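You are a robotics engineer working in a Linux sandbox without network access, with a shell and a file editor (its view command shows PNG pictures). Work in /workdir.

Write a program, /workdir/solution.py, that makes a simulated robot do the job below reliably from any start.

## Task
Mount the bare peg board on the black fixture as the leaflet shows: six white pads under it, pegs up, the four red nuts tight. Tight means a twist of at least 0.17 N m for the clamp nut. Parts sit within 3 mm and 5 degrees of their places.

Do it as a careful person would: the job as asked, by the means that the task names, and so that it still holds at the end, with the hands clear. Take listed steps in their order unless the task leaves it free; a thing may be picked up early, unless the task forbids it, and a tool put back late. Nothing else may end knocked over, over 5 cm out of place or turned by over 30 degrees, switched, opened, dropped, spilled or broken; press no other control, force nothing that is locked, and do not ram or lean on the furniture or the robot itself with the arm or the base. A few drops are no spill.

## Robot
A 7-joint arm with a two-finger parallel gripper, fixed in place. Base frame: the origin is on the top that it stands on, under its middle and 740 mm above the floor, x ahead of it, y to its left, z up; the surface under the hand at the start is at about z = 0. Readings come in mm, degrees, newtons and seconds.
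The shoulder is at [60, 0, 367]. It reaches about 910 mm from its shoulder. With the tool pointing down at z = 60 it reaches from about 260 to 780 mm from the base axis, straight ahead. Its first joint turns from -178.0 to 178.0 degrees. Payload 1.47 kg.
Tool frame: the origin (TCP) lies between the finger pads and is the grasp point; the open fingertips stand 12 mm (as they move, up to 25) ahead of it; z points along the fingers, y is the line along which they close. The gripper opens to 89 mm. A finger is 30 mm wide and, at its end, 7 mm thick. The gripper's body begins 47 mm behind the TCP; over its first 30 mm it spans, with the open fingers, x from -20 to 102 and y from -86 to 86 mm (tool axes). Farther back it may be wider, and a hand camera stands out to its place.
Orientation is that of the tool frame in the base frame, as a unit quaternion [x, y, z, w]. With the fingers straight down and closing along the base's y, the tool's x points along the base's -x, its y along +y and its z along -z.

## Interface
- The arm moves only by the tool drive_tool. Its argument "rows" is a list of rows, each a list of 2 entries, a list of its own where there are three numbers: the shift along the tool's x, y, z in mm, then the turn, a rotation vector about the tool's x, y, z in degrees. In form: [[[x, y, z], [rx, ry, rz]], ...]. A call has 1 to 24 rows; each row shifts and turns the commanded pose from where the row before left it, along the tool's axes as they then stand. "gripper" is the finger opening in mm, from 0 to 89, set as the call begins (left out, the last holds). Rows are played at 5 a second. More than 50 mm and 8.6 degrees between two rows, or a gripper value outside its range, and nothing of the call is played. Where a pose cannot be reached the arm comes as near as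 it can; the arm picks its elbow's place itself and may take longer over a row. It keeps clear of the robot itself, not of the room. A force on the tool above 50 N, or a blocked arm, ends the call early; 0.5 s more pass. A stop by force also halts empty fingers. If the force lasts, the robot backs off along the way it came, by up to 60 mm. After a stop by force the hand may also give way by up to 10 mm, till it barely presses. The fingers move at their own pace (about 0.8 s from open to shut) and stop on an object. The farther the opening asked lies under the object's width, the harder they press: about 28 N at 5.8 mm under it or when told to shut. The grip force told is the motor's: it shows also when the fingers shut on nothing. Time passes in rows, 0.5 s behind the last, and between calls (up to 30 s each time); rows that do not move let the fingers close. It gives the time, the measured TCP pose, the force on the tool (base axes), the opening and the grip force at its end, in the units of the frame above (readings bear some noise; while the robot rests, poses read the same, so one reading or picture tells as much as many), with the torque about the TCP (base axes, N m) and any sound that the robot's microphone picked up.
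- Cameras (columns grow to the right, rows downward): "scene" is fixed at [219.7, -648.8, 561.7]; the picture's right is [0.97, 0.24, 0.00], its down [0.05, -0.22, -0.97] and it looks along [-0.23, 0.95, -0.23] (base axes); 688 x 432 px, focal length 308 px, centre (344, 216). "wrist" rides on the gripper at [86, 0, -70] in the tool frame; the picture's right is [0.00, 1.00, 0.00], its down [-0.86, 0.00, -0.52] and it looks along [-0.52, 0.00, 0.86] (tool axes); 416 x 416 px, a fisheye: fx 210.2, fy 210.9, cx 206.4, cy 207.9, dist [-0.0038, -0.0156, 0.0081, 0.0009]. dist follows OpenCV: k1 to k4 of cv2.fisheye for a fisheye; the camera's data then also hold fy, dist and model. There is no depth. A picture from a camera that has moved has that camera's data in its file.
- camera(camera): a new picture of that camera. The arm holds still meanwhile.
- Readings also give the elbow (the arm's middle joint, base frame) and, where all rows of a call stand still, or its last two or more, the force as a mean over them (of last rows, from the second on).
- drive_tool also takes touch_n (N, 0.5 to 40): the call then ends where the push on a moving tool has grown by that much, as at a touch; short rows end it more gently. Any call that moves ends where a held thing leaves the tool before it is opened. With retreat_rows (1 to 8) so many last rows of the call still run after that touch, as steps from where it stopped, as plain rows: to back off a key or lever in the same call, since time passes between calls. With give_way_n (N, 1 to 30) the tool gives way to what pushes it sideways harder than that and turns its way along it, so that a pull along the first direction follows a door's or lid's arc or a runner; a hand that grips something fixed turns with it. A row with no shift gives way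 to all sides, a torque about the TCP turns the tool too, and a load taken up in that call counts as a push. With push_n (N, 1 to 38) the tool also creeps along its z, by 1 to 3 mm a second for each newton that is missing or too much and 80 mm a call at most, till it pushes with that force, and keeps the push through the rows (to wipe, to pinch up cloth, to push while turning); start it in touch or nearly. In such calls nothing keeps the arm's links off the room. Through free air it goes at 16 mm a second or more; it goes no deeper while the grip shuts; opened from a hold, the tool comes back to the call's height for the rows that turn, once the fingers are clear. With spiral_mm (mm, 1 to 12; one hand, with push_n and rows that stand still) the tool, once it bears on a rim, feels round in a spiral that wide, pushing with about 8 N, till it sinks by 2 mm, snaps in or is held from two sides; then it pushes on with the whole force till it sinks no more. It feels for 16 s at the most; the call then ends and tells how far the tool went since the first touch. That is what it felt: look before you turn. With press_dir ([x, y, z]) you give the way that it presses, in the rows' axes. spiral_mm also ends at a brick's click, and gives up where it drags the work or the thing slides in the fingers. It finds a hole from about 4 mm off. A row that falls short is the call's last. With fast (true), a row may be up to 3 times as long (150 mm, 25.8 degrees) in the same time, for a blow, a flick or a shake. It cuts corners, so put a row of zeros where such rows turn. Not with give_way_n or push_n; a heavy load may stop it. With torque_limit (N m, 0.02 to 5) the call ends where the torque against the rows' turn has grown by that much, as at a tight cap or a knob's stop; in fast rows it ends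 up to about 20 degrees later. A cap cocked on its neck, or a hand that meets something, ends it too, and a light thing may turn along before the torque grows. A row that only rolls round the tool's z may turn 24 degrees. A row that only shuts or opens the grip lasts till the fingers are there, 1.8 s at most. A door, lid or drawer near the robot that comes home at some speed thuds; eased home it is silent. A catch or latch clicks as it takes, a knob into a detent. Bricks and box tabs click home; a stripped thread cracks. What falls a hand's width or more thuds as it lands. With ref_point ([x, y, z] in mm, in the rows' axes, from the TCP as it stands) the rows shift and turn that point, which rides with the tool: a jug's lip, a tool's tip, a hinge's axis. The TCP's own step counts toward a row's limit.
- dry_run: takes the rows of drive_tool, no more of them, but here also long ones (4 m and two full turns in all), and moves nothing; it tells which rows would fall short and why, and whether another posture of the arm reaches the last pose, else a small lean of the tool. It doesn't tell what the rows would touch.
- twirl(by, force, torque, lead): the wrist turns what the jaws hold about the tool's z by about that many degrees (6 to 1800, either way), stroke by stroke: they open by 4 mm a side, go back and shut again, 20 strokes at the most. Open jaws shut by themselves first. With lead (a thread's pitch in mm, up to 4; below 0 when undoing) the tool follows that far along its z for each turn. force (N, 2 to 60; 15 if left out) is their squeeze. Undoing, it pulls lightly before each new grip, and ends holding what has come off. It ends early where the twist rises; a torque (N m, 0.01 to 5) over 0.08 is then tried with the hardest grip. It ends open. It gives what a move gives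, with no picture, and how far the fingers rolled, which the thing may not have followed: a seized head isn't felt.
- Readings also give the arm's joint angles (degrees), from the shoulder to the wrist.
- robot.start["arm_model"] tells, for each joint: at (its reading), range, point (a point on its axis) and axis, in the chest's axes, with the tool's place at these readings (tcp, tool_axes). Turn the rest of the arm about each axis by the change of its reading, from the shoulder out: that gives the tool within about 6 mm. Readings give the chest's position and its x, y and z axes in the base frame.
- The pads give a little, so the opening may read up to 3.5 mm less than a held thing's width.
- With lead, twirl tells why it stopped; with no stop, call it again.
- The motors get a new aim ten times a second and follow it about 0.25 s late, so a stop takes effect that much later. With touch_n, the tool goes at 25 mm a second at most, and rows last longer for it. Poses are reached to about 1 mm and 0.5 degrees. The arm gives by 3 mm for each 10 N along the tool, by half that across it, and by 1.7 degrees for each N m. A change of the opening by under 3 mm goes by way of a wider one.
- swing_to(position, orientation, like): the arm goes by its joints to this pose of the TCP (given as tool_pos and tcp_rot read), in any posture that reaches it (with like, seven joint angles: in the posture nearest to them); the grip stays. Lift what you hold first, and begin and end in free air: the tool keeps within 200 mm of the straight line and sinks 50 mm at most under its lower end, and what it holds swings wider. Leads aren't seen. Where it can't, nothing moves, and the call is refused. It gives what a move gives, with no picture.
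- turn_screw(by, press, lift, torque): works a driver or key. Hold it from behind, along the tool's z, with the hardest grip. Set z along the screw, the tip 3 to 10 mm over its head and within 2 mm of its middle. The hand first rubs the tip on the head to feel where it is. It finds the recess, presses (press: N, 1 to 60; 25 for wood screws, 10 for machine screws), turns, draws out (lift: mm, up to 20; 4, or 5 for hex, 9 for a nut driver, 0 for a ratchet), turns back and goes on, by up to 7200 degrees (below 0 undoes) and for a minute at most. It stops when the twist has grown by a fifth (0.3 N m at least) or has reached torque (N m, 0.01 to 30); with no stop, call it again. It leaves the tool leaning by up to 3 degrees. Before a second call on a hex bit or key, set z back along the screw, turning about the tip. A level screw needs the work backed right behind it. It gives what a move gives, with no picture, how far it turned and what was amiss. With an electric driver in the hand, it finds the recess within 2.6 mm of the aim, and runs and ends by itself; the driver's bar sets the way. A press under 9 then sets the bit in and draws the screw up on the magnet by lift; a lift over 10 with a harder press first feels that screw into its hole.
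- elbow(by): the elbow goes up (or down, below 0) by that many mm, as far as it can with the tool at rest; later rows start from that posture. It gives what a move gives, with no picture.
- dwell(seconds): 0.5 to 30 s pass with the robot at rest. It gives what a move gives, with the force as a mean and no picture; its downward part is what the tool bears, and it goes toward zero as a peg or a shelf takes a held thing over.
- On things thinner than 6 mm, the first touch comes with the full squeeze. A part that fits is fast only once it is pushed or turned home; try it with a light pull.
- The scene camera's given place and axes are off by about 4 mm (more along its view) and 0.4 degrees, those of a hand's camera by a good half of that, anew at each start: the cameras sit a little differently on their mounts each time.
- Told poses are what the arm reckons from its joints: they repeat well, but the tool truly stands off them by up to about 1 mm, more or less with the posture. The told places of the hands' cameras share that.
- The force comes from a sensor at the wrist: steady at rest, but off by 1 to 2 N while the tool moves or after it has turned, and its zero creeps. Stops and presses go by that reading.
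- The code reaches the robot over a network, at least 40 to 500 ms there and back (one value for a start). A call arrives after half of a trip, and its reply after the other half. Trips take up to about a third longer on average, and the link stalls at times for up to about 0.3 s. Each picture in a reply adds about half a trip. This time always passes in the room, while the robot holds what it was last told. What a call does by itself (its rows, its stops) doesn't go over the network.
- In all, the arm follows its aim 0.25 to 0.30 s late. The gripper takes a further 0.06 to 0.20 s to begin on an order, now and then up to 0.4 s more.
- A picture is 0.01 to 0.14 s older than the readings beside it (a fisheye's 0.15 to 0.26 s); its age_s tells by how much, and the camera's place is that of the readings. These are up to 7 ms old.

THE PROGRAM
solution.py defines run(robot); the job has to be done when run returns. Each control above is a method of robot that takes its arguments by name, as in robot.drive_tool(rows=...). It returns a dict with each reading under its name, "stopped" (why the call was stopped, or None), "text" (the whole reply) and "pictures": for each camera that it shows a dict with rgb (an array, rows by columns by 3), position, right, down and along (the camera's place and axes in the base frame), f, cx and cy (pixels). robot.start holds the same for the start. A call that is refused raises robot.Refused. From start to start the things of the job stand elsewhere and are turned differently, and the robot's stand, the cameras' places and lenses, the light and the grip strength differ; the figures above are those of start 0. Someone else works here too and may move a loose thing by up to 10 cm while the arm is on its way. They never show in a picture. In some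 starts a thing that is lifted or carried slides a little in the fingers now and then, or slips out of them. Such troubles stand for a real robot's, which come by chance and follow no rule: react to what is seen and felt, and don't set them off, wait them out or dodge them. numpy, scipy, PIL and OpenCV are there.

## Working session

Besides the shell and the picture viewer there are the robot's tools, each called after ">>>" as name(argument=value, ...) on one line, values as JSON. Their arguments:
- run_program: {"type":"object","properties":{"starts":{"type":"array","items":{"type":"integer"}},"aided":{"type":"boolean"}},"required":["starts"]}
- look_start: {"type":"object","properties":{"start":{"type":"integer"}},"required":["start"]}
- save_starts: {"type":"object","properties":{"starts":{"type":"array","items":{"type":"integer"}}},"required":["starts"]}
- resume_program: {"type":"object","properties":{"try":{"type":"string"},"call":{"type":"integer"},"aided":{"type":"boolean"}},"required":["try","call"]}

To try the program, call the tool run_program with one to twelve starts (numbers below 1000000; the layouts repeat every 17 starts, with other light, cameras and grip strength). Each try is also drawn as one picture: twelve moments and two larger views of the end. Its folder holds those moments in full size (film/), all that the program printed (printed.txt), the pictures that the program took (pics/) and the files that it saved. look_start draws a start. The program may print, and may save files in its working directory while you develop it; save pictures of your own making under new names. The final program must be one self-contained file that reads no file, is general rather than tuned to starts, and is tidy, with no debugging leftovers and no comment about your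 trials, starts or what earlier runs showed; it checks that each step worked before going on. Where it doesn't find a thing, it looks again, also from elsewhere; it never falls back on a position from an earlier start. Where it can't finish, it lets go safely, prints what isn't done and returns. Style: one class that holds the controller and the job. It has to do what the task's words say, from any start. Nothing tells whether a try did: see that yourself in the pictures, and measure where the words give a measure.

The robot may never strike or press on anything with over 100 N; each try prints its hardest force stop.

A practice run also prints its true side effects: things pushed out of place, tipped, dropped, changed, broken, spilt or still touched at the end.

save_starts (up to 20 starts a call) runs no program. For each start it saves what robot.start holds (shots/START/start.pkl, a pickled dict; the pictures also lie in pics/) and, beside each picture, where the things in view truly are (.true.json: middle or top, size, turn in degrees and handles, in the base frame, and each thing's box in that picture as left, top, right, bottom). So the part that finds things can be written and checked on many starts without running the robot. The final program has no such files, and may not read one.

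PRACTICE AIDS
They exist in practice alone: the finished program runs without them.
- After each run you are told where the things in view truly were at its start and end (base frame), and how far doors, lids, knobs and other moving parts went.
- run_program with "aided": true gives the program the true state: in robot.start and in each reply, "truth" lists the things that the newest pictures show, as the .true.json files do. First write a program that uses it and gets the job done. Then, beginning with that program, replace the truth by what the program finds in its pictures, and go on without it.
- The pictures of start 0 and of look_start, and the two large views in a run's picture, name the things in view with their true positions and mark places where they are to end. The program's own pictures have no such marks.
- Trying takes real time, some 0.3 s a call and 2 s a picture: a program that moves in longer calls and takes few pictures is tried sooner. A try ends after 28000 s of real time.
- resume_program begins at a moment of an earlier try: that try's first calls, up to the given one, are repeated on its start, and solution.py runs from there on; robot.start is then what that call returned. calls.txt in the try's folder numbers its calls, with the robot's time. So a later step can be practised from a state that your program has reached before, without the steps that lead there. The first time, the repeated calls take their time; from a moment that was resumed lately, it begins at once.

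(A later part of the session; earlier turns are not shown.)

>>> run_program(starts=[15], aided=true)

```text
start 15: the program ran to its end; ended at 554 s after 393 calls; force stops 0; side effects: none; picture: runs/014_start15/film.png
truly, at the start (base frame, mm): spacer pad middle [479.0, 101.0, 7.0], turned -96.0 degrees; spacer pad middle [364.0, 279.0, 7.0], turned 97.0 degrees; spacer pad middle [381.0, -2.0, 7.0], turned -136.0 degrees; spacer pad middle [283.0, 260.0, 7.0], turned 61.0 degrees; spacer pad middle [380.0, 70.0, 7.0], turned -12.0 degrees; spacer pad middle [275.0, 393.0, 7.0], turned -101.0 degrees; bare peg board middle [785.0, 240.0, 47.0], turned 0.0 degrees; clamp nut middle [422.0, 135.0, 8.0], turned 90.0 degrees; clamp nut middle [280.0, 207.0, 8.0], turned -100.0 degrees; clamp nut middle [577.0, 361.0, 8.0], turned 126.0 degrees; clamp nut middle [554.0, 117.0, 8.0], turned -71.0 degrees; fixture leaflet middle [572.0, 499.0, 133.0], turned 1.0 degrees
truly, at the end (base frame, mm): spacer pad middle [314.0, 306.0, 36.0], turned -40.0 degrees; spacer pad middle [594.0, 295.0, 19.0], turned 119.0 degrees; spacer pad middle [381.0, -2.0, 7.0], turned -136.0 degrees; spacer pad middle [426.0, 184.0, 19.0], turned 60.0 degrees; spacer pad middle [315.0, 305.0, 21.0], turned 17.0 degrees; spacer pad middle [309.0, 303.0, 7.0], turned -26.0 degrees; bare peg board middle [785.0, 240.0, 47.0], turned 0.0 degrees; clamp nut middle [422.0, 135.0, 8.0], turned 90.0 degrees; clamp nut middle [280.0, 207.0, 8.0], turned -100.0 degrees; clamp nut middle [577.0, 361.0, 8.0], turned 126.0 degrees; clamp nut middle [554.0, 117.0, 8.0], turned -71.0 degrees; fixture leaflet middle [572.0, 499.0, 133.0], turned 1.0 degrees; brown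 led block middle [120.0, 165.0, 13.0], turned 0.0 degrees
n(555,116) n(281,207) p(71,357)
<pick False 
>pick pad
    #357 drive 7 {'gripper': 45.0} t=518.1 p=[71.9, 357.0, 71.4] w=45.1 g=0.1 F=[-0.1, -0.1, -0.2] j=[66, 17, 18, 151, -22, 14, 12]   
    #359 camera
<look view n(423,134) n(578,361) n(555,116) n(281,207) p(71,357)
<pick False 
>pick pad
    #361 drive 10 {'gripper': 45.0} t=522.3 p=[71.0, 356.8, 71.3] w=45.1 g=0.1 F=[0.2, 0.2, 0.2] j=[79, 16, 7, 151, -8, 14, 62]   
    #363 camera
<look view n(423,134) n(578,361) n(555,116) n(281,207) p(71,357) p(66,380)
<pick False 
>pick pad
    #365 drive 6 {'gripper': 45.0} t=525.8 p=[65.6, 380.7, 71.7] w=45.1 g=0.0 F=[0.2, 0.1, -0.3] j=[76, 19, 11, 146, -13, 16, 37]   
    #367 camera
<look view n(423,134) n(578,361) n(555,116) n(281,207) p(66,380)
<pick False 
>pick pad
    #369 drive 10 {'gripper': 45.0} t=530.1 p=[65.7, 380.4, 71.8] w=45.1 g=0.1 F=[0.5, 0.4, 0.1] j=[62, 20, 22, 146, -27, 17, -13]   
    #371 camera
<look view n(423,134) n(578,361) n(555,116) n(281,207) p(66,380)
<pick False 
>pick pad
>search pad [ 65.7 380.4   0. ]
    #373 drive 4 {'gripper': 89} t=533.3 p=[125.1, 304.8, 145.8] w=88.3 g=0.1 F=[0.4, 0.0, -0.3] j=[39, -13, 43, 165, 43, 21, -72]   
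    #375 camera
<look view n(423,134) n(578,361) n(555,116) n(281,207) p(71,357)
<pick False 
>pick pad
    #377 drive 5 {'gripper': 45.0} t=537.2 p=[70.1, 357.1, 71.8] w=45.1 g=0.0 F=[0.1, 0.1, 0.0] j=[56, 18, 26, 150, -31, 16, 19]   
    #379 camera
<look view n(423,134) n(578,361) n(555,116) n(281,207) p(71,357)
<pick False 
>pick pad
    #381 drive 10 {'gripper': 45.0} t=541.5 p=[70.8, 356.9, 71.5] w=45.1 g=0.0 F=[-0.2, 0.1, 0.3] j=[69, 16, 16, 151, -18, 14, 69]   
    #383 camera
<look view n(423,134) n(578,361) n(555,116) n(281,207) p(71,357)
<pick False 
>pick pad
>search pad [ 70.8 357.    0. ]
    #385 drive 5 {'gripper': 89} t=544.7 p=[48.0, 290.4, 146.2] w=88.8 g=0.0 F=[0.3, 0.0, -0.1] j=[78, -16, 19, 172, -6, 16, 47]   
    #387 camera
<look view n(423,134) n(578,361) n(555,116) n(281,207) p(71,357)
<pick False 
>pick pad
    #389 drive 7 {'gripper': 45.0} t=549.0 p=[71.2, 357.2, 71.0] w=44.8 g=0.0 F=[0.2, 0.0, -0.2] j=[71, 16, 14, 151, -16, 14, 9]   
    #391 camera
<look view n(423,134) n(578,361) n(555,116) n(281,207) p(71,357)
<pick False 
Not done: the six pads, the board, the four nuts, the last check (no pad could be gripped).
>leave
    #393 drive 13 {'gripper': 89} t=553.7 p=[510.1, 240.8, 202.4] w=88.8 g=0.1 F=[-0.4, 0.1, 0.0] j=[37, 17, -9, 118, 4, 46, -3]   
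real seconds 557
```

```bash
cd /workdir; cut -c1-230 runs/014_start15/printed.txt | head -190
```

```text
    #1 drive 2  t=1.9 p=[455.4, 277.7, 345.1] w=88.8 g=0.0 F=[0.3, 0.3, -0.1] j=[24, 2, 11, 112, 0, 66, -145]   
    #2 swing 0  t=5.6 p=[420.6, 199.1, 344.8] w=88.8 g=0.0 F=[-1.2, -0.1, -0.5] j=[27, -19, 1, 136, 1, 53, -1]   
    #3 drive 5 {'gripper': 89} t=7.3 p=[420.7, 199.0, 344.9] w=88.8 g=0.0 F=[-1.1, 0.1, -0.2] j=[27, -19, 1, 136, 1, 53, -1]   
    #5 camera
<fit_plate plate [514.  242.9  12. ] 0.26 mount [ 0.  0. -0.] [0. 0. 0.] 
    #7 drive 19 {'gripper': 89} t=13.2 p=[575.1, 203.6, 345.7] w=88.8 g=0.0 F=[-0.6, 0.0, -0.4] j=[24, 21, -7, 86, 11, 80, -133]   
    #9 camera
    #11 drive 24 {'gripper': 89} t=19.8 p=[534.7, 280.6, 345.0] w=88.8 g=0.1 F=[-1.3, -0.6, 0.3] j=[52, 11, -20, 104, -5, 60, 51]   
    #12 drive 12 {'gripper': 89} t=22.9 p=[516.1, 315.4, 344.4] w=88.8 g=0.0 F=[-0.4, -0.2, 0.3] j=[58, 23, -25, 86, 2, 79, 125]   
    #14 camera
<fit_plate plate [511.3 239.8  12. ] -0.43 mount [ 2.7  3.3 -5.7] [-4. -4.  5.] 
<review None 
    #16 drive 7 {'gripper': 89} t=26.5 p=[562.2, 260.1, 142.0] w=88.8 g=0.0 F=[-0.5, -0.3, 0.1] j=[51, 39, -25, 97, 9, 53, 123]   
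    #18 camera
    #20 drive 13 {'gripper': 89} t=31.0 p=[375.1, 300.4, 101.4] w=88.8 g=0.1 F=[-1.0, -0.5, 0.1] j=[61, 19, -15, 138, -14, 21, 84]   
    #22 camera
    #24 drive 9 {'gripper': 89} t=34.6 p=[517.5, 236.2, 115.3] w=88.8 g=0.1 F=[-0.8, -0.7, -0.1] j=[19, 25, 8, 128, -8, 18, 6]   
    #26 camera
    #28 drive 5 {'gripper': 89} t=37.5 p=[395.0, 154.6, 91.2] w=88.8 g=0.0 F=[-1.1, -0.1, 0.2] j=[18, 12, 4, 157, -10, 1, 7]   
    #30 camera
    #32 drive 10 {'gripper': 89} t=41.5 p=[568.2, 117.6, 101.6] w=88.8 g=0.0 F=[-0.7, -0.1, 0.4] j=[-21, 34, 32, 120, -17, 29, -60]   
    #34 camera
    #36 drive 12 {'gripper': 89} t=45.8 p=[515.3, 205.6, 141.0] w=88.8 g=0.1 F=[0.0, -0.3, -0.3] j=[-24, 37, 50, 114, -26, 50, -112]   
    #38 camera
<fit_plate plate [510.9 239.7  12. ] 0.05 mount [1.5 2.4 0.4] [-2. -2. -0.] 
<review None 
    #40 drive 21 {'gripper': 89} t=52.3 p=[690.3, 217.0, 152.8] w=88.8 g=0.2 F=[-1.0, -0.4, 0.2] j=[10, 44, 11, 87, -12, 41, 7]   
    #42 camera
<locate_board True board [785.9 239.4  46.7] [-0.   0.2 -0. ] 0.74
<review None p(380,70) p(275,392) n(578,361) p(480,101) p(365,278) n(423,135) n(555,116) n(281,207)
>thread_on pad (28, 0) 12 [ 30.1  90.1 150.1 210.1 270.1 330.1] 0
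>pick pad
    #44 drive 8 {'gripper': 45.0} t=58.8 p=[480.6, 100.7, 71.9] w=45.1 g=0.1 F=[-1.0, 0.0, 0.5] j=[7, 24, 6, 136, -7, 20, 24]   
    #46 camera
<look view p(380,70) p(275,392) n(578,361) p(365,278) n(423,135) n(281,207) p(480,100) n(555,116)
    #47 drive 2 {'gripper': 45.0} t=61.3 p=[480.6, 100.7, 71.9] w=45.1 g=0.0 F=[-0.7, 0.0, 0.3] j=[7, 24, 6, 136, -7, 20, 24]   
    #48 drive 2  t=62.4 p=[479.2, 100.1, 70.8] w=45.1 g=0.0 F=[-1.2, -0.4, 0.2] j=[7, 24, 6, 136, -7, 20, 24]   
    #49 drive 2  t=63.5 p=[480.3, 101.1, 72.1] w=45.1 g=0.0 F=[-0.8, 0.1, 0.2] j=[7, 24, 6, 136, -7, 20, 24]   
    #50 drive 2  t=64.5 p=[479.4, 100.0, 71.9] w=45.1 g=0.0 F=[-0.8, -0.2, 0.3] j=[7, 24, 6, 136, -7, 20, 24]   
>close_on pad@[479.9 100.4   0. ] [479.9 100.4  26.7 354.4   0.    0. ] 45.0
    #51 drive 17 {'touch_n': 5} t=68.6 p=[479.6, 100.0, 26.2] w=45.1 g=0.1 F=[-0.1, 0.1, 0.3] j=[8, 32, 4, 134, -8, 14, 25]   
    #52 drive 5 {'gripper': 0} t=70.6 p=[479.7, 100.0, 26.4] w=30.7 g=27.9 F=[0.0, 0.0, 0.3] j=[8, 32, 4, 134, -8, 14, 25]   
<close_on True 
<pick True 
    #54 drive 10  t=73.4 p=[538.9, 239.9, 60.7] w=30.7 g=28.5 F=[0.1, 0.2, 0.1] j=[13, 39, 14, 112, -17, 31, 8]   
    #56 camera
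<held_offset [0.3 1.2 0. ] 
    #57 drive 2  t=75.5 p=[538.3, 240.7, 53.8] w=30.7 g=27.9 F=[-0.1, 0.0, 0.1] j=[13, 40, 13, 111, -17, 30, 8]   
    #58 drive 2  t=76.6 p=[538.4, 240.6, 53.6] w=30.7 g=28.3 F=[0.2, 0.1, 0.1] j=[13, 40, 14, 111, -17, 30, 8]   
    #59 drive 2  t=77.7 p=[538.4, 240.6, 53.7] w=30.7 g=27.8 F=[0.1, 0.0, 0.0] j=[13, 40, 14, 111, -17, 30, 8]   
    #60 drive 15 {'touch_n': 6} t=81.5 p=[538.5, 240.4, 38.7] w=30.7 g=28.0 F=[-0.1, -0.1, 0.2] j=[14, 42, 12, 111, -18, 28, 9] stopped in row 15: the force on the tool changed by as much as was asked; the commanded po  
    #61 drive 5 {'gripper': 43.0} t=83.5 p=[538.5, 240.4, 38.6] w=43.2 g=0.2 F=[0.0, -0.2, 0.0] j=[14, 42, 12, 111, -18, 28, 9]   
    #62 drive 4  t=85.0 p=[538.5, 240.8, 73.2] w=43.2 g=0.0 F=[0.0, 0.1, -0.3] j=[13, 37, 14, 112, -16, 32, 8]   
>thread_on pad (-28, 0) 12 [ 30.1  90.1 150.1 210.1 270.1 330.1] 0
>pick pad
    #64 drive 7 {'gripper': 45.0} t=87.8 p=[380.0, 69.6, 72.3] w=44.8 g=0.0 F=[0.2, 0.0, -0.4] j=[-3, 13, 12, 157, -13, 10, 3]   
    #66 camera
<look view p(275,392) n(578,361) p(365,278) n(281,207) n(555,116) p(380,70) n(423,134)
    #67 drive 2 {'gripper': 45.0} t=90.3 p=[380.3, 70.0, 72.1] w=44.8 g=0.1 F=[0.0, 0.1, -0.1] j=[-1, 13, 11, 157, -14, 11, 4]   
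>close_on pad@[380.5  69.7   0. ] [380.5  69.7  26.7  18.6   0.    0. ] 45.0
    #68 drive 17 {'touch_n': 5} t=94.4 p=[379.7, 70.1, 26.9] w=44.8 g=0.0 F=[-0.2, -0.1, -0.2] j=[6, 24, 2, 154, -19, 2, 9]   
    #69 drive 5 {'gripper': 0} t=96.5 p=[379.7, 70.1, 27.0] w=30.7 g=28.2 F=[-0.1, 0.0, -0.1] j=[6, 24, 2, 154, -19, 2, 9]   
<close_on True 
<pick True 
    #71 drive 14  t=100.1 p=[483.0, 239.4, 59.9] w=30.7 g=28.4 F=[0.0, 0.1, -0.2] j=[15, 33, 14, 124, -18, 25, 12]   
    #73 camera
<held_offset [ 0.3  0.8 -0. ] 
    #74 drive 2  t=102.3 p=[481.9, 239.3, 54.2] w=30.7 g=27.8 F=[0.0, 0.0, -0.4] j=[15, 34, 13, 124, -18, 25, 12]   
    #75 drive 2  t=103.3 p=[481.7, 240.2, 54.3] w=30.7 g=28.0 F=[0.0, -0.2, 0.0] j=[15, 34, 13, 124, -18, 24, 12]   
    #76 drive 2  t=104.4 p=[481.5, 239.5, 54.1] w=30.7 g=28.0 F=[0.1, -0.2, -0.1] j=[15, 34, 13, 124, -18, 25, 12]   
    #77 drive 14 {'touch_n': 6} t=108.0 p=[482.3, 240.1, 38.8] w=30.7 g=27.9 F=[-0.3, -0.3, 0.6] j=[16, 36, 12, 123, -19, 23, 13] stopped in row 14: the force on the tool changed by as much as was asked; the commanded po  
    #78 drive 5 {'gripper': 43.0} t=109.8 p=[482.4, 240.1, 38.8] w=43.2 g=0.0 F=[0.0, 0.1, 0.0] j=[16, 36, 12, 123, -19, 23, 13]   
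    #79 drive 4  t=111.3 p=[481.6, 240.1, 73.3] w=43.2 g=0.1 F=[-0.1, 0.1, 0.0] j=[14, 31, 14, 124, -17, 27, 11]   
    #81 drive 3 {'gripper': 89} t=112.7 p=[447.7, 205.1, 128.9] w=88.8 g=0.0 F=[-0.4, 0.1, -0.2] j=[8, 13, 17, 144, -14, 14, 10]   
    #83 camera
<look view p(275,392) n(578,361) p(365,278) n(281,207) n(555,116) n(423,134) p(483,240,12) p(539,240,12)
<pad_error 0.6 
<pad_error 0.2 
>thread_on pad (84, 56) 12 [ 30.1  90.1 150.1 210.1 270.1 330.1] 0
>pick pad
    #85 drive 5 {'gripper': 45.0} t=116.7 p=[365.2, 278.5, 70.8] w=44.5 g=0.0 F=[-0.1, -0.1, 0.0] j=[28, 22, 12, 140, -15, 19, 46]   
    #87 camera
<look view p(275,392) n(578,361) n(281,207) n(555,116) p(483,240,12) p(539,240,12) p(284,260) p(365,278) n(423,134)
    #88 drive 2 {'gripper': 45.0} t=119.3 p=[365.2, 278.6, 72.2] w=44.5 g=0.0 F=[0.0, -0.2, -0.2] j=[28, 22, 13, 140, -14, 18, 46]   
>close_on pad@[365.4 278.5   0. ] [365.4 278.5  26.7   6.3   0.    0. ] 45.0
    #89 drive 17 {'touch_n': 5} t=123.4 p=[364.8, 278.7, 26.9] w=44.5 g=0.1 F=[-0.3, 0.3, 0.3] j=[33, 31, 7, 138, -18, 12, 50]   
    #90 drive 5 {'gripper': 0} t=125.5 p=[364.8, 278.7, 27.0] w=30.7 g=28.1 F=[-0.5, 0.2, 0.5] j=[33, 30, 7, 138, -18, 12, 50]   
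<close_on True 
<pick True 
    #92 drive 13  t=128.9 p=[595.8, 295.2, 74.8] w=30.7 g=28.3 F=[-0.2, 0.6, 0.4] j=[17, 48, 15, 91, -16, 43, 8]   
    #94 camera
<held_offset [-0.3  0.5 -0. ] 
    #95 drive 2  t=131.0 p=[595.0, 296.5, 69.6] w=30.7 g=28.0 F=[-0.4, 0.2, 0.2] j=[17, 49, 14, 91, -16, 42, 9]   
    #96 drive 2  t=132.1 p=[593.5, 295.5, 69.8] w=30.7 g=28.8 F=[-0.2, 0.5, 0.1] j=[17, 49, 15, 91, -16, 42, 8]   
    #97 drive 2  t=133.2 p=[594.8, 296.8, 69.7] w=30.7 g=27.5 F=[0.1, 0.2, 0.4] j=[17, 49, 14, 90, -16, 43, 9]   
    #98 drive 24 {'touch_n': 6} t=137.1 p=[594.7, 296.7, 53.9] w=30.7 g=28.2 F=[-0.7, -0.1, 0.4] j=[18, 51, 14, 90, -17, 41, 9] stopped in row 16: the force on the tool changed by as much as was asked; the commanded po  
    #99 drive 14 {'touch_n': 12} t=138.9 p=[595.0, 296.3, 53.1] w=30.7 g=27.6 F=[-0.3, -0.4, 0.0] j=[18, 51, 14, 90, -17, 41, 9] stopped in row 6: the force on the tool changed by as much as was asked; the commanded pos  
    #100 drive 5  t=140.5 p=[594.9, 296.9, 76.8] w=30.7 g=27.9 F=[0.1, -0.1, -0.1] j=[17, 48, 14, 91, -16, 43, 9]   
>set_aside
    #102 drive 12  t=143.7 p=[674.0, 82.8, 44.4] w=30.7 g=28.7 F=[-0.1, 0.2, -0.3] j=[1, 53, 8, 87, -10, 41, 5]   
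    #103 drive 17 {'touch_n': 3} t=147.3 p=[674.3, 82.7, 27.3] w=30.7 g=28.0 F=[0.1, 0.0, 0.4] j=[1, 55, 8, 86, -10, 40, 5] stopped in row 15: the force on the tool changed by as much as was asked; the commanded po  
    #104 drive 5 {'gripper': 45.0} t=149.4 p=[674.3, 82.6, 27.3] w=45.1 g=0.0 F=[0.1, -0.2, 0.3] j=[1, 55, 8, 86, -10, 40, 5]   
    #105 drive 4  t=150.9 p=[674.1, 83.0, 62.3] w=45.1 g=0.0 F=[0.0, -0.1, -0.1] j=[1, 51, 8, 88, -10, 42, 5]   
    #107 camera
<look view p(275,392) n(578,361) n(281,207) n(555,116) p(483,240,12) p(539,240,12) p(284,260) n(423,134) p(675,82)
<set_aside True 
>pick pad
    #109 drive 2 {'gripper': 45.0} t=154.2 p=[674.5, 81.8, 71.7] w=45.1 g=0.1 F=[0.2, -0.1, 0.0] j=[1, 50, 9, 88, -10, 43, 4]   
    #111 camera
<look view p(275,392) n(578,361) n(281,207) n(555,116) p(483,240,12) p(539,240,12) p(284,260) n(423,134) p(675,82)
    #112 drive 2 {'gripper': 45.0} t=156.8 p=[674.9, 83.0, 71.8] w=45.1 g=0.1 F=[0.1, 0.0, 0.0] j=[1, 50, 8, 88, -10, 43, 5]   
    #113 drive 2  t=157.8 p=[673.5, 82.1, 71.4] w=45.1 g=0.0 F=[0.2, -0.3, 0.1] j=[0, 49, 9, 89, -10, 42, 4]   
    #114 drive 2  t=158.9 p=[675.2, 82.7, 71.8] w=45.1 g=0.0 F=[-0.3, -0.1, 0.2] j=[1, 50, 9, 88, -10, 44, 4]   
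    #115 drive 2  t=159.9 p=[674.1, 82.2, 72.1] w=45.1 g=0.1 F=[-0.1, 0.0, -0.1] j=[1, 50, 9, 88, -10, 43, 4]   
>close_on pad@[674.6  82.4   0. ] [674.6  82.4  26.7   8.9   0.    0. ] 45.0
    #116 drive 17 {'touch_n': 5} t=164.0 p=[674.2, 82.0, 27.2] w=45.1 g=0.1 F=[0.2, 0.0, 0.5] j=[1, 55, 8, 87, -10, 38, 5]   
    #117 drive 5 {'gripper': 0} t=166.1 p=[674.5, 82.1, 27.7] w=30.7 g=28.2 F=[0.0, 0.0, 0.4] j=[1, 55, 8, 87, -10, 38, 5]   
<close_on True 
<pick True 
    #119 drive 12  t=169.4 p=[594.5, 296.2, 75.3] w=30.7 g=27.6 F=[0.1, 0.3, -0.2] j=[18, 48, 13, 91, -15, 42, 8]   
    #121 camera
<held_offset [-1.  1.  0.] 
    #122 drive 2  t=171.6 p=[595.5, 296.8, 70.9] w=30.7 g=27.7 F=[0.0, -0.2, -0.1] j=[18, 49, 13, 91, -15, 42, 8]   
    #123 drive 2  t=172.6 p=[595.0, 296.6, 69.5] w=30.7 g=27.9 F=[-0.2, 0.0, 0.0] j=[18, 49, 13, 91, -15, 42, 8]   
    #124 drive 2  t=173.7 p=[595.2, 297.7, 70.7] w=30.7 g=28.1 F=[0.1, -0.1, 0.1] j=[18, 49, 13, 90, -15, 42, 8]   
    #125 drive 24 {'touch_n': 6} t=175.8 p=[595.9, 297.4, 65.3] w=30.7 g=28.0 F=[-0.1, -0.5, 0.0] j=[18, 50, 13, 90, -15, 42, 8] stopped in row 7: the force on the tool changed by as much as was asked; the commanded pos  
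    #126 drive 3 {'push_n': 8, 'spiral_mm': 4} t=184.5 p=[595.7, 295.7, 39.5] w=30.7 g=28.1 F=[-0.8, -0.2, 1.5] j=[18, 53, 12, 90, -15, 39, 8] stopped in row 3: it sank and bears again, or is held from two sides; the commanded pos
    #127 drive 5 {'gripper': 43.0} t=186.4 p=[595.8, 295.8, 39.5] w=43.2 g=0.0 F=[-0.4, 0.0, 0.3] j=[18, 53, 12, 90, -15, 38, 8]   
    #128 drive 4  t=187.8 p=[595.5, 294.8, 74.4] w=43.2 g=0.0 F=[-0.3, 0.0, 0.2] j=[18, 48, 13, 92, -14, 41, 7]   
>thread_on pad (-84, -56) 12 [ 30.1  90.1 150.1 210.1 270.1 330.1] 0
>pick pad
    #130 drive 9 {'gripper': 45.0} t=191.2 p=[284.5, 260.5, 72.5] w=45.1 g=0.1 F=[-0.5, 0.1, 0.0] j=[31, 15, 14, 154, -18, 13, 31]   
    #132 camera
<look view n(578,361) n(281,207) n(555,116) p(483,240,12) p(539,240,12) n(423,134) p(285,260) p(276,393)
    #133 drive 2 {'gripper': 45.0} t=193.7 p=[284.5, 259.8, 71.2] w=45.1 g=0.1 F=[-0.1, 0.2, -0.1] j=[31, 15, 14, 154, -18, 12, 32]   
>close_on pad@[284.6 260.1   0. ] [284.6 260.1  26.7  30.4   0.    0. ] 45.0
    #134 drive 16 {'touch_n': 5} t=197.6 p=[284.8, 260.2, 26.3] w=45.1 g=0.0 F=[-0.1, -0.2, 0.2] j=[39, 25, 4, 151, -24, 4, 37]   
    #135 drive 5 {'gripper': 0} t=199.6 p=[284.8, 260.2, 26.3] w=30.7 g=27.9 F=[0.1, -0.1, 0.1] j=[39, 25, 4, 151, -24, 4, 37]   
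<close_on True 
<pick True 
    #137 drive 10  t=202.4 p=[427.2, 183.1, 75.0] w=30.7 g=27.9 F=[-0.1, -0.1, -0.2] j=[10, 22, 14, 140, -15, 19, 7]   
    #139 camera
<held_offset [-0.5  0.5  0. ] 
    #140 drive 2  t=204.6 p=[427.2, 184.7, 69.0] w=30.7 g=28.3 F=[0.2, 0.0, 0.3] j=[12, 23, 13, 140, -16, 18, 9]   
    #141 drive 2  t=205.6 p=[427.1, 184.7, 69.0] w=30.7 g=28.2 F=[0.1, 0.0, 0.2] j=[12, 23, 13, 140, -16, 18, 9]   
    #142 drive 2  t=206.7 p=[427.8, 183.9, 69.1] w=30.7 g=28.2 F=[-0.3, 0.0, 0.2] j=[12, 23, 13, 140, -16, 19, 8]   
    #143 drive 24 {'touch_n': 6} t=210.2 p=[428.0, 184.0, 53.0] w=30.7 g=28.0 F=[0.1, -0.4, 0.5] j=[13, 26, 11, 139, -18, 17, 10] stopped in row 13: the force on the tool changed by as much as was asked; the commanded po  
    #144 drive 14 {'touch_n': 12} t=211.9 p=[428.0, 184.2, 52.6] w=30.7 g=27.8 F=[-0.4, 0.3, 0.0] j=[13, 26, 11, 139, -18, 17, 10] stopped in row 5: the force on the tool changed by as much as was asked; the commanded pos  
    #145 drive 5  t=213.6 p=[427.4, 183.4, 75.2] w=30.7 g=27.9 F=[0.1, -0.1, -0.1] j=[11, 22, 13, 140, -15, 20, 8]   
>set_aside
    #147 drive 8  t=216.0 p=[474.3, 63.3, 43.8] w=30.7 g=28.1 F=[0.0, 0.5, 0.1] j=[0, 28, 7, 137, -12, 16, 5]   
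    #148 drive 17 {'touch_n': 3} t=219.8 p=[474.3, 63.8, 26.4] w=30.7 g=27.5 F=[-0.3, -0.3, 0.2] j=[1, 31, 5, 136, -12, 13, 6] stopped in row 16: the force on the tool changed by as much as was asked; the commanded po  
    #149 drive 5 {'gripper': 45.0} t=221.8 p=[474.3, 63.8, 26.4] w=45.1 g=0.1 F=[-0.4, -0.2, -0.1] j=[1, 31, 5, 136, -12, 13, 6]   
    #150 drive 4  t=223.3 p=[475.1, 63.8, 61.3] w=45.1 g=0.0 F=[-0.1, -0.2, 0.1] j=[-1, 25, 8, 138, -10, 18, 4]   
    #152 camera
<look view n(578,361) n(281,207) p(483,240,12) p(539,240,12) n(423,134) p(276,393) p(474,63) n(555,116)
<set_aside True 
>pick pad
    #154 drive 2 {'gripper': 45.0} t=226.5 p=[474.3, 62.7, 71.8] w=45.1 g=0.0 F=[0.1, -0.2, 0.1] j=[-1, 23, 8, 139, -10, 19, 4]   
    #156 camera
<look view n(578,361) n(281,207) p(483,240,12) p(539,240,12) n(423,134) p(276,393) p(474,63) n(555,116)
    #157 drive 2 {'gripper': 45.0} t=229.0 p=[473.1, 63.7, 71.7] w=45.1 g=0.0 F=[-0.4, -0.3, -0.1] j=[-1, 22, 9, 139, -10, 19, 4]   
    #158 drive 2  t=230.1 p=[474.4, 63.4, 71.6] w=45.1 g=0.1 F=[-0.1, -0.2, 0.0] j=[-1, 23, 8, 139, -10, 19, 4]   
    #159 drive 2  t=231.1 p=[473.4, 63.8, 71.8] w=45.1 g=0.1 F=[-0.2, -0.3, 0.1] j=[-1, 23, 8, 139, -10, 19, 5]   
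    #160 drive 2  t=232.2 p=[473.8, 63.5, 71.9] w=45.1 g=0.0 F=[-0.1, -0.2, 0.1] j=[-2, 23, 9, 139, -9, 20, 3]   
>close_on pad@[473.7  63.4   0. ] [473.7  63.4  26.7  11.9   0.    0. ] 45.0
    #161 drive 17 {'touch_n': 5} t=236.2 p=[473.9, 63.8, 26.9] w=45.1 g=0.0 F=[0.1, -0.1, 0.0] j=[1, 31, 5, 137, -12, 13, 6]   
    #162 drive 5 {'gripper': 0} t=238.3 p=[474.1, 63.8, 27.0] w=30.7 g=27.4 F=[-0.1, 0.1, 0.1] j=[2, 31, 5, 137, -12, 12, 6]   
<close_on True 
<pick True 
    #164 drive 9  t=240.9 p=[426.5, 183.5, 75.9] w=30.7 g=28.1 F=[-0.1, -0.2, -0.1] j=[11, 21, 13, 140, -14, 20, 7]   
    #166 camera
<held_offset [ 0.8  1.3 -0. ] 
    #167 drive 2  t=243.1 p=[426.3, 184.1, 69.7] w=30.7 g=28.0 F=[-0.1, -0.2, -0.2] j=[12, 22, 12, 141, -15, 18, 7]   
    #168 drive 2  t=244.1 p=[425.9, 185.0, 69.8] w=30.7 g=27.8 F=[-0.1, 0.0, -0.2] j=[13, 22, 12, 140, -15, 18, 8]   
    #169 drive 2  t=245.2 p=[426.1, 184.9, 69.8] w=30.7 g=27.8 F=[-0.1, -0.1, 0.0] j=[12, 22, 12, 140, -15, 19, 8]   
    #170 drive 24 {'touch_n': 6} t=248.5 p=[426.5, 184.4, 54.1] w=30.7 g=28.0 F=[0.2, 0.0, 0.4] j=[13, 25, 11, 139, -16, 16, 9] stopped in row 13: the force on the tool changed by as much as was asked; the commanded po  
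    #171 drive 14 {'touch_n': 12} t=250.2 p=[426.8, 184.6, 54.1] w=30.7 g=27.5 F=[-0.2, -0.1, 0.7] j=[13, 26, 11, 139, -16, 17, 9] stopped in row 5: the force on the tool changed by as much as was asked; the commanded pos  
    #172 drive 5  t=251.8 p=[426.5, 184.9, 75.5] w=30.7 g=28.3 F=[0.1, 0.0, -0.6] j=[12, 21, 13, 140, -14, 20, 7]   
>set_aside
    #174 drive 8  t=254.3 p=[475.2, 63.0, 44.9] w=30.7 g=28.5 F=[-0.5, 0.0, -0.2] j=[1, 28, 6, 138, -10, 15, 4]   
    #175 drive 17 {'touch_n': 3} t=257.9 p=[474.9, 63.3, 27.4] w=30.7 g=28.4 F=[-0.1, -0.2, 0.7] j=[2, 31, 5, 137, -11, 13, 5] stopped in row 15: the force on the tool changed by as much as was asked; the commanded po  
    #176 drive 5 {'gripper': 45.0} t=259.9 p=[474.9, 63.3, 27.4] w=45.1 g=0.1 F=[0.2, 0.0, 0.1] j=[2, 31, 5, 137, -11, 13, 5]   
    #177 drive 4  t=261.4 p=[474.4, 62.9, 62.6] w=45.1 g=0.1 F=[0.2, -0.4, 0.3] j=[0, 24, 7, 138, -9, 18, 4]   
    #179 camera
<look view n(578,361) n(281,207) p(483,240,12) p(539,240,12) n(423,134) p(276,393) p(475,63) n(555,116)
<set_aside True 
>pick pad
    #181 drive 2 {'gripper': 45.0} t=264.5 p=[475.8, 63.2, 71.6] w=45.1 g=0.0 F=[-0.1, 0.2, -0.1] j=[0, 23, 8, 138, -9, 19, 3]   
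    #183 camera
```

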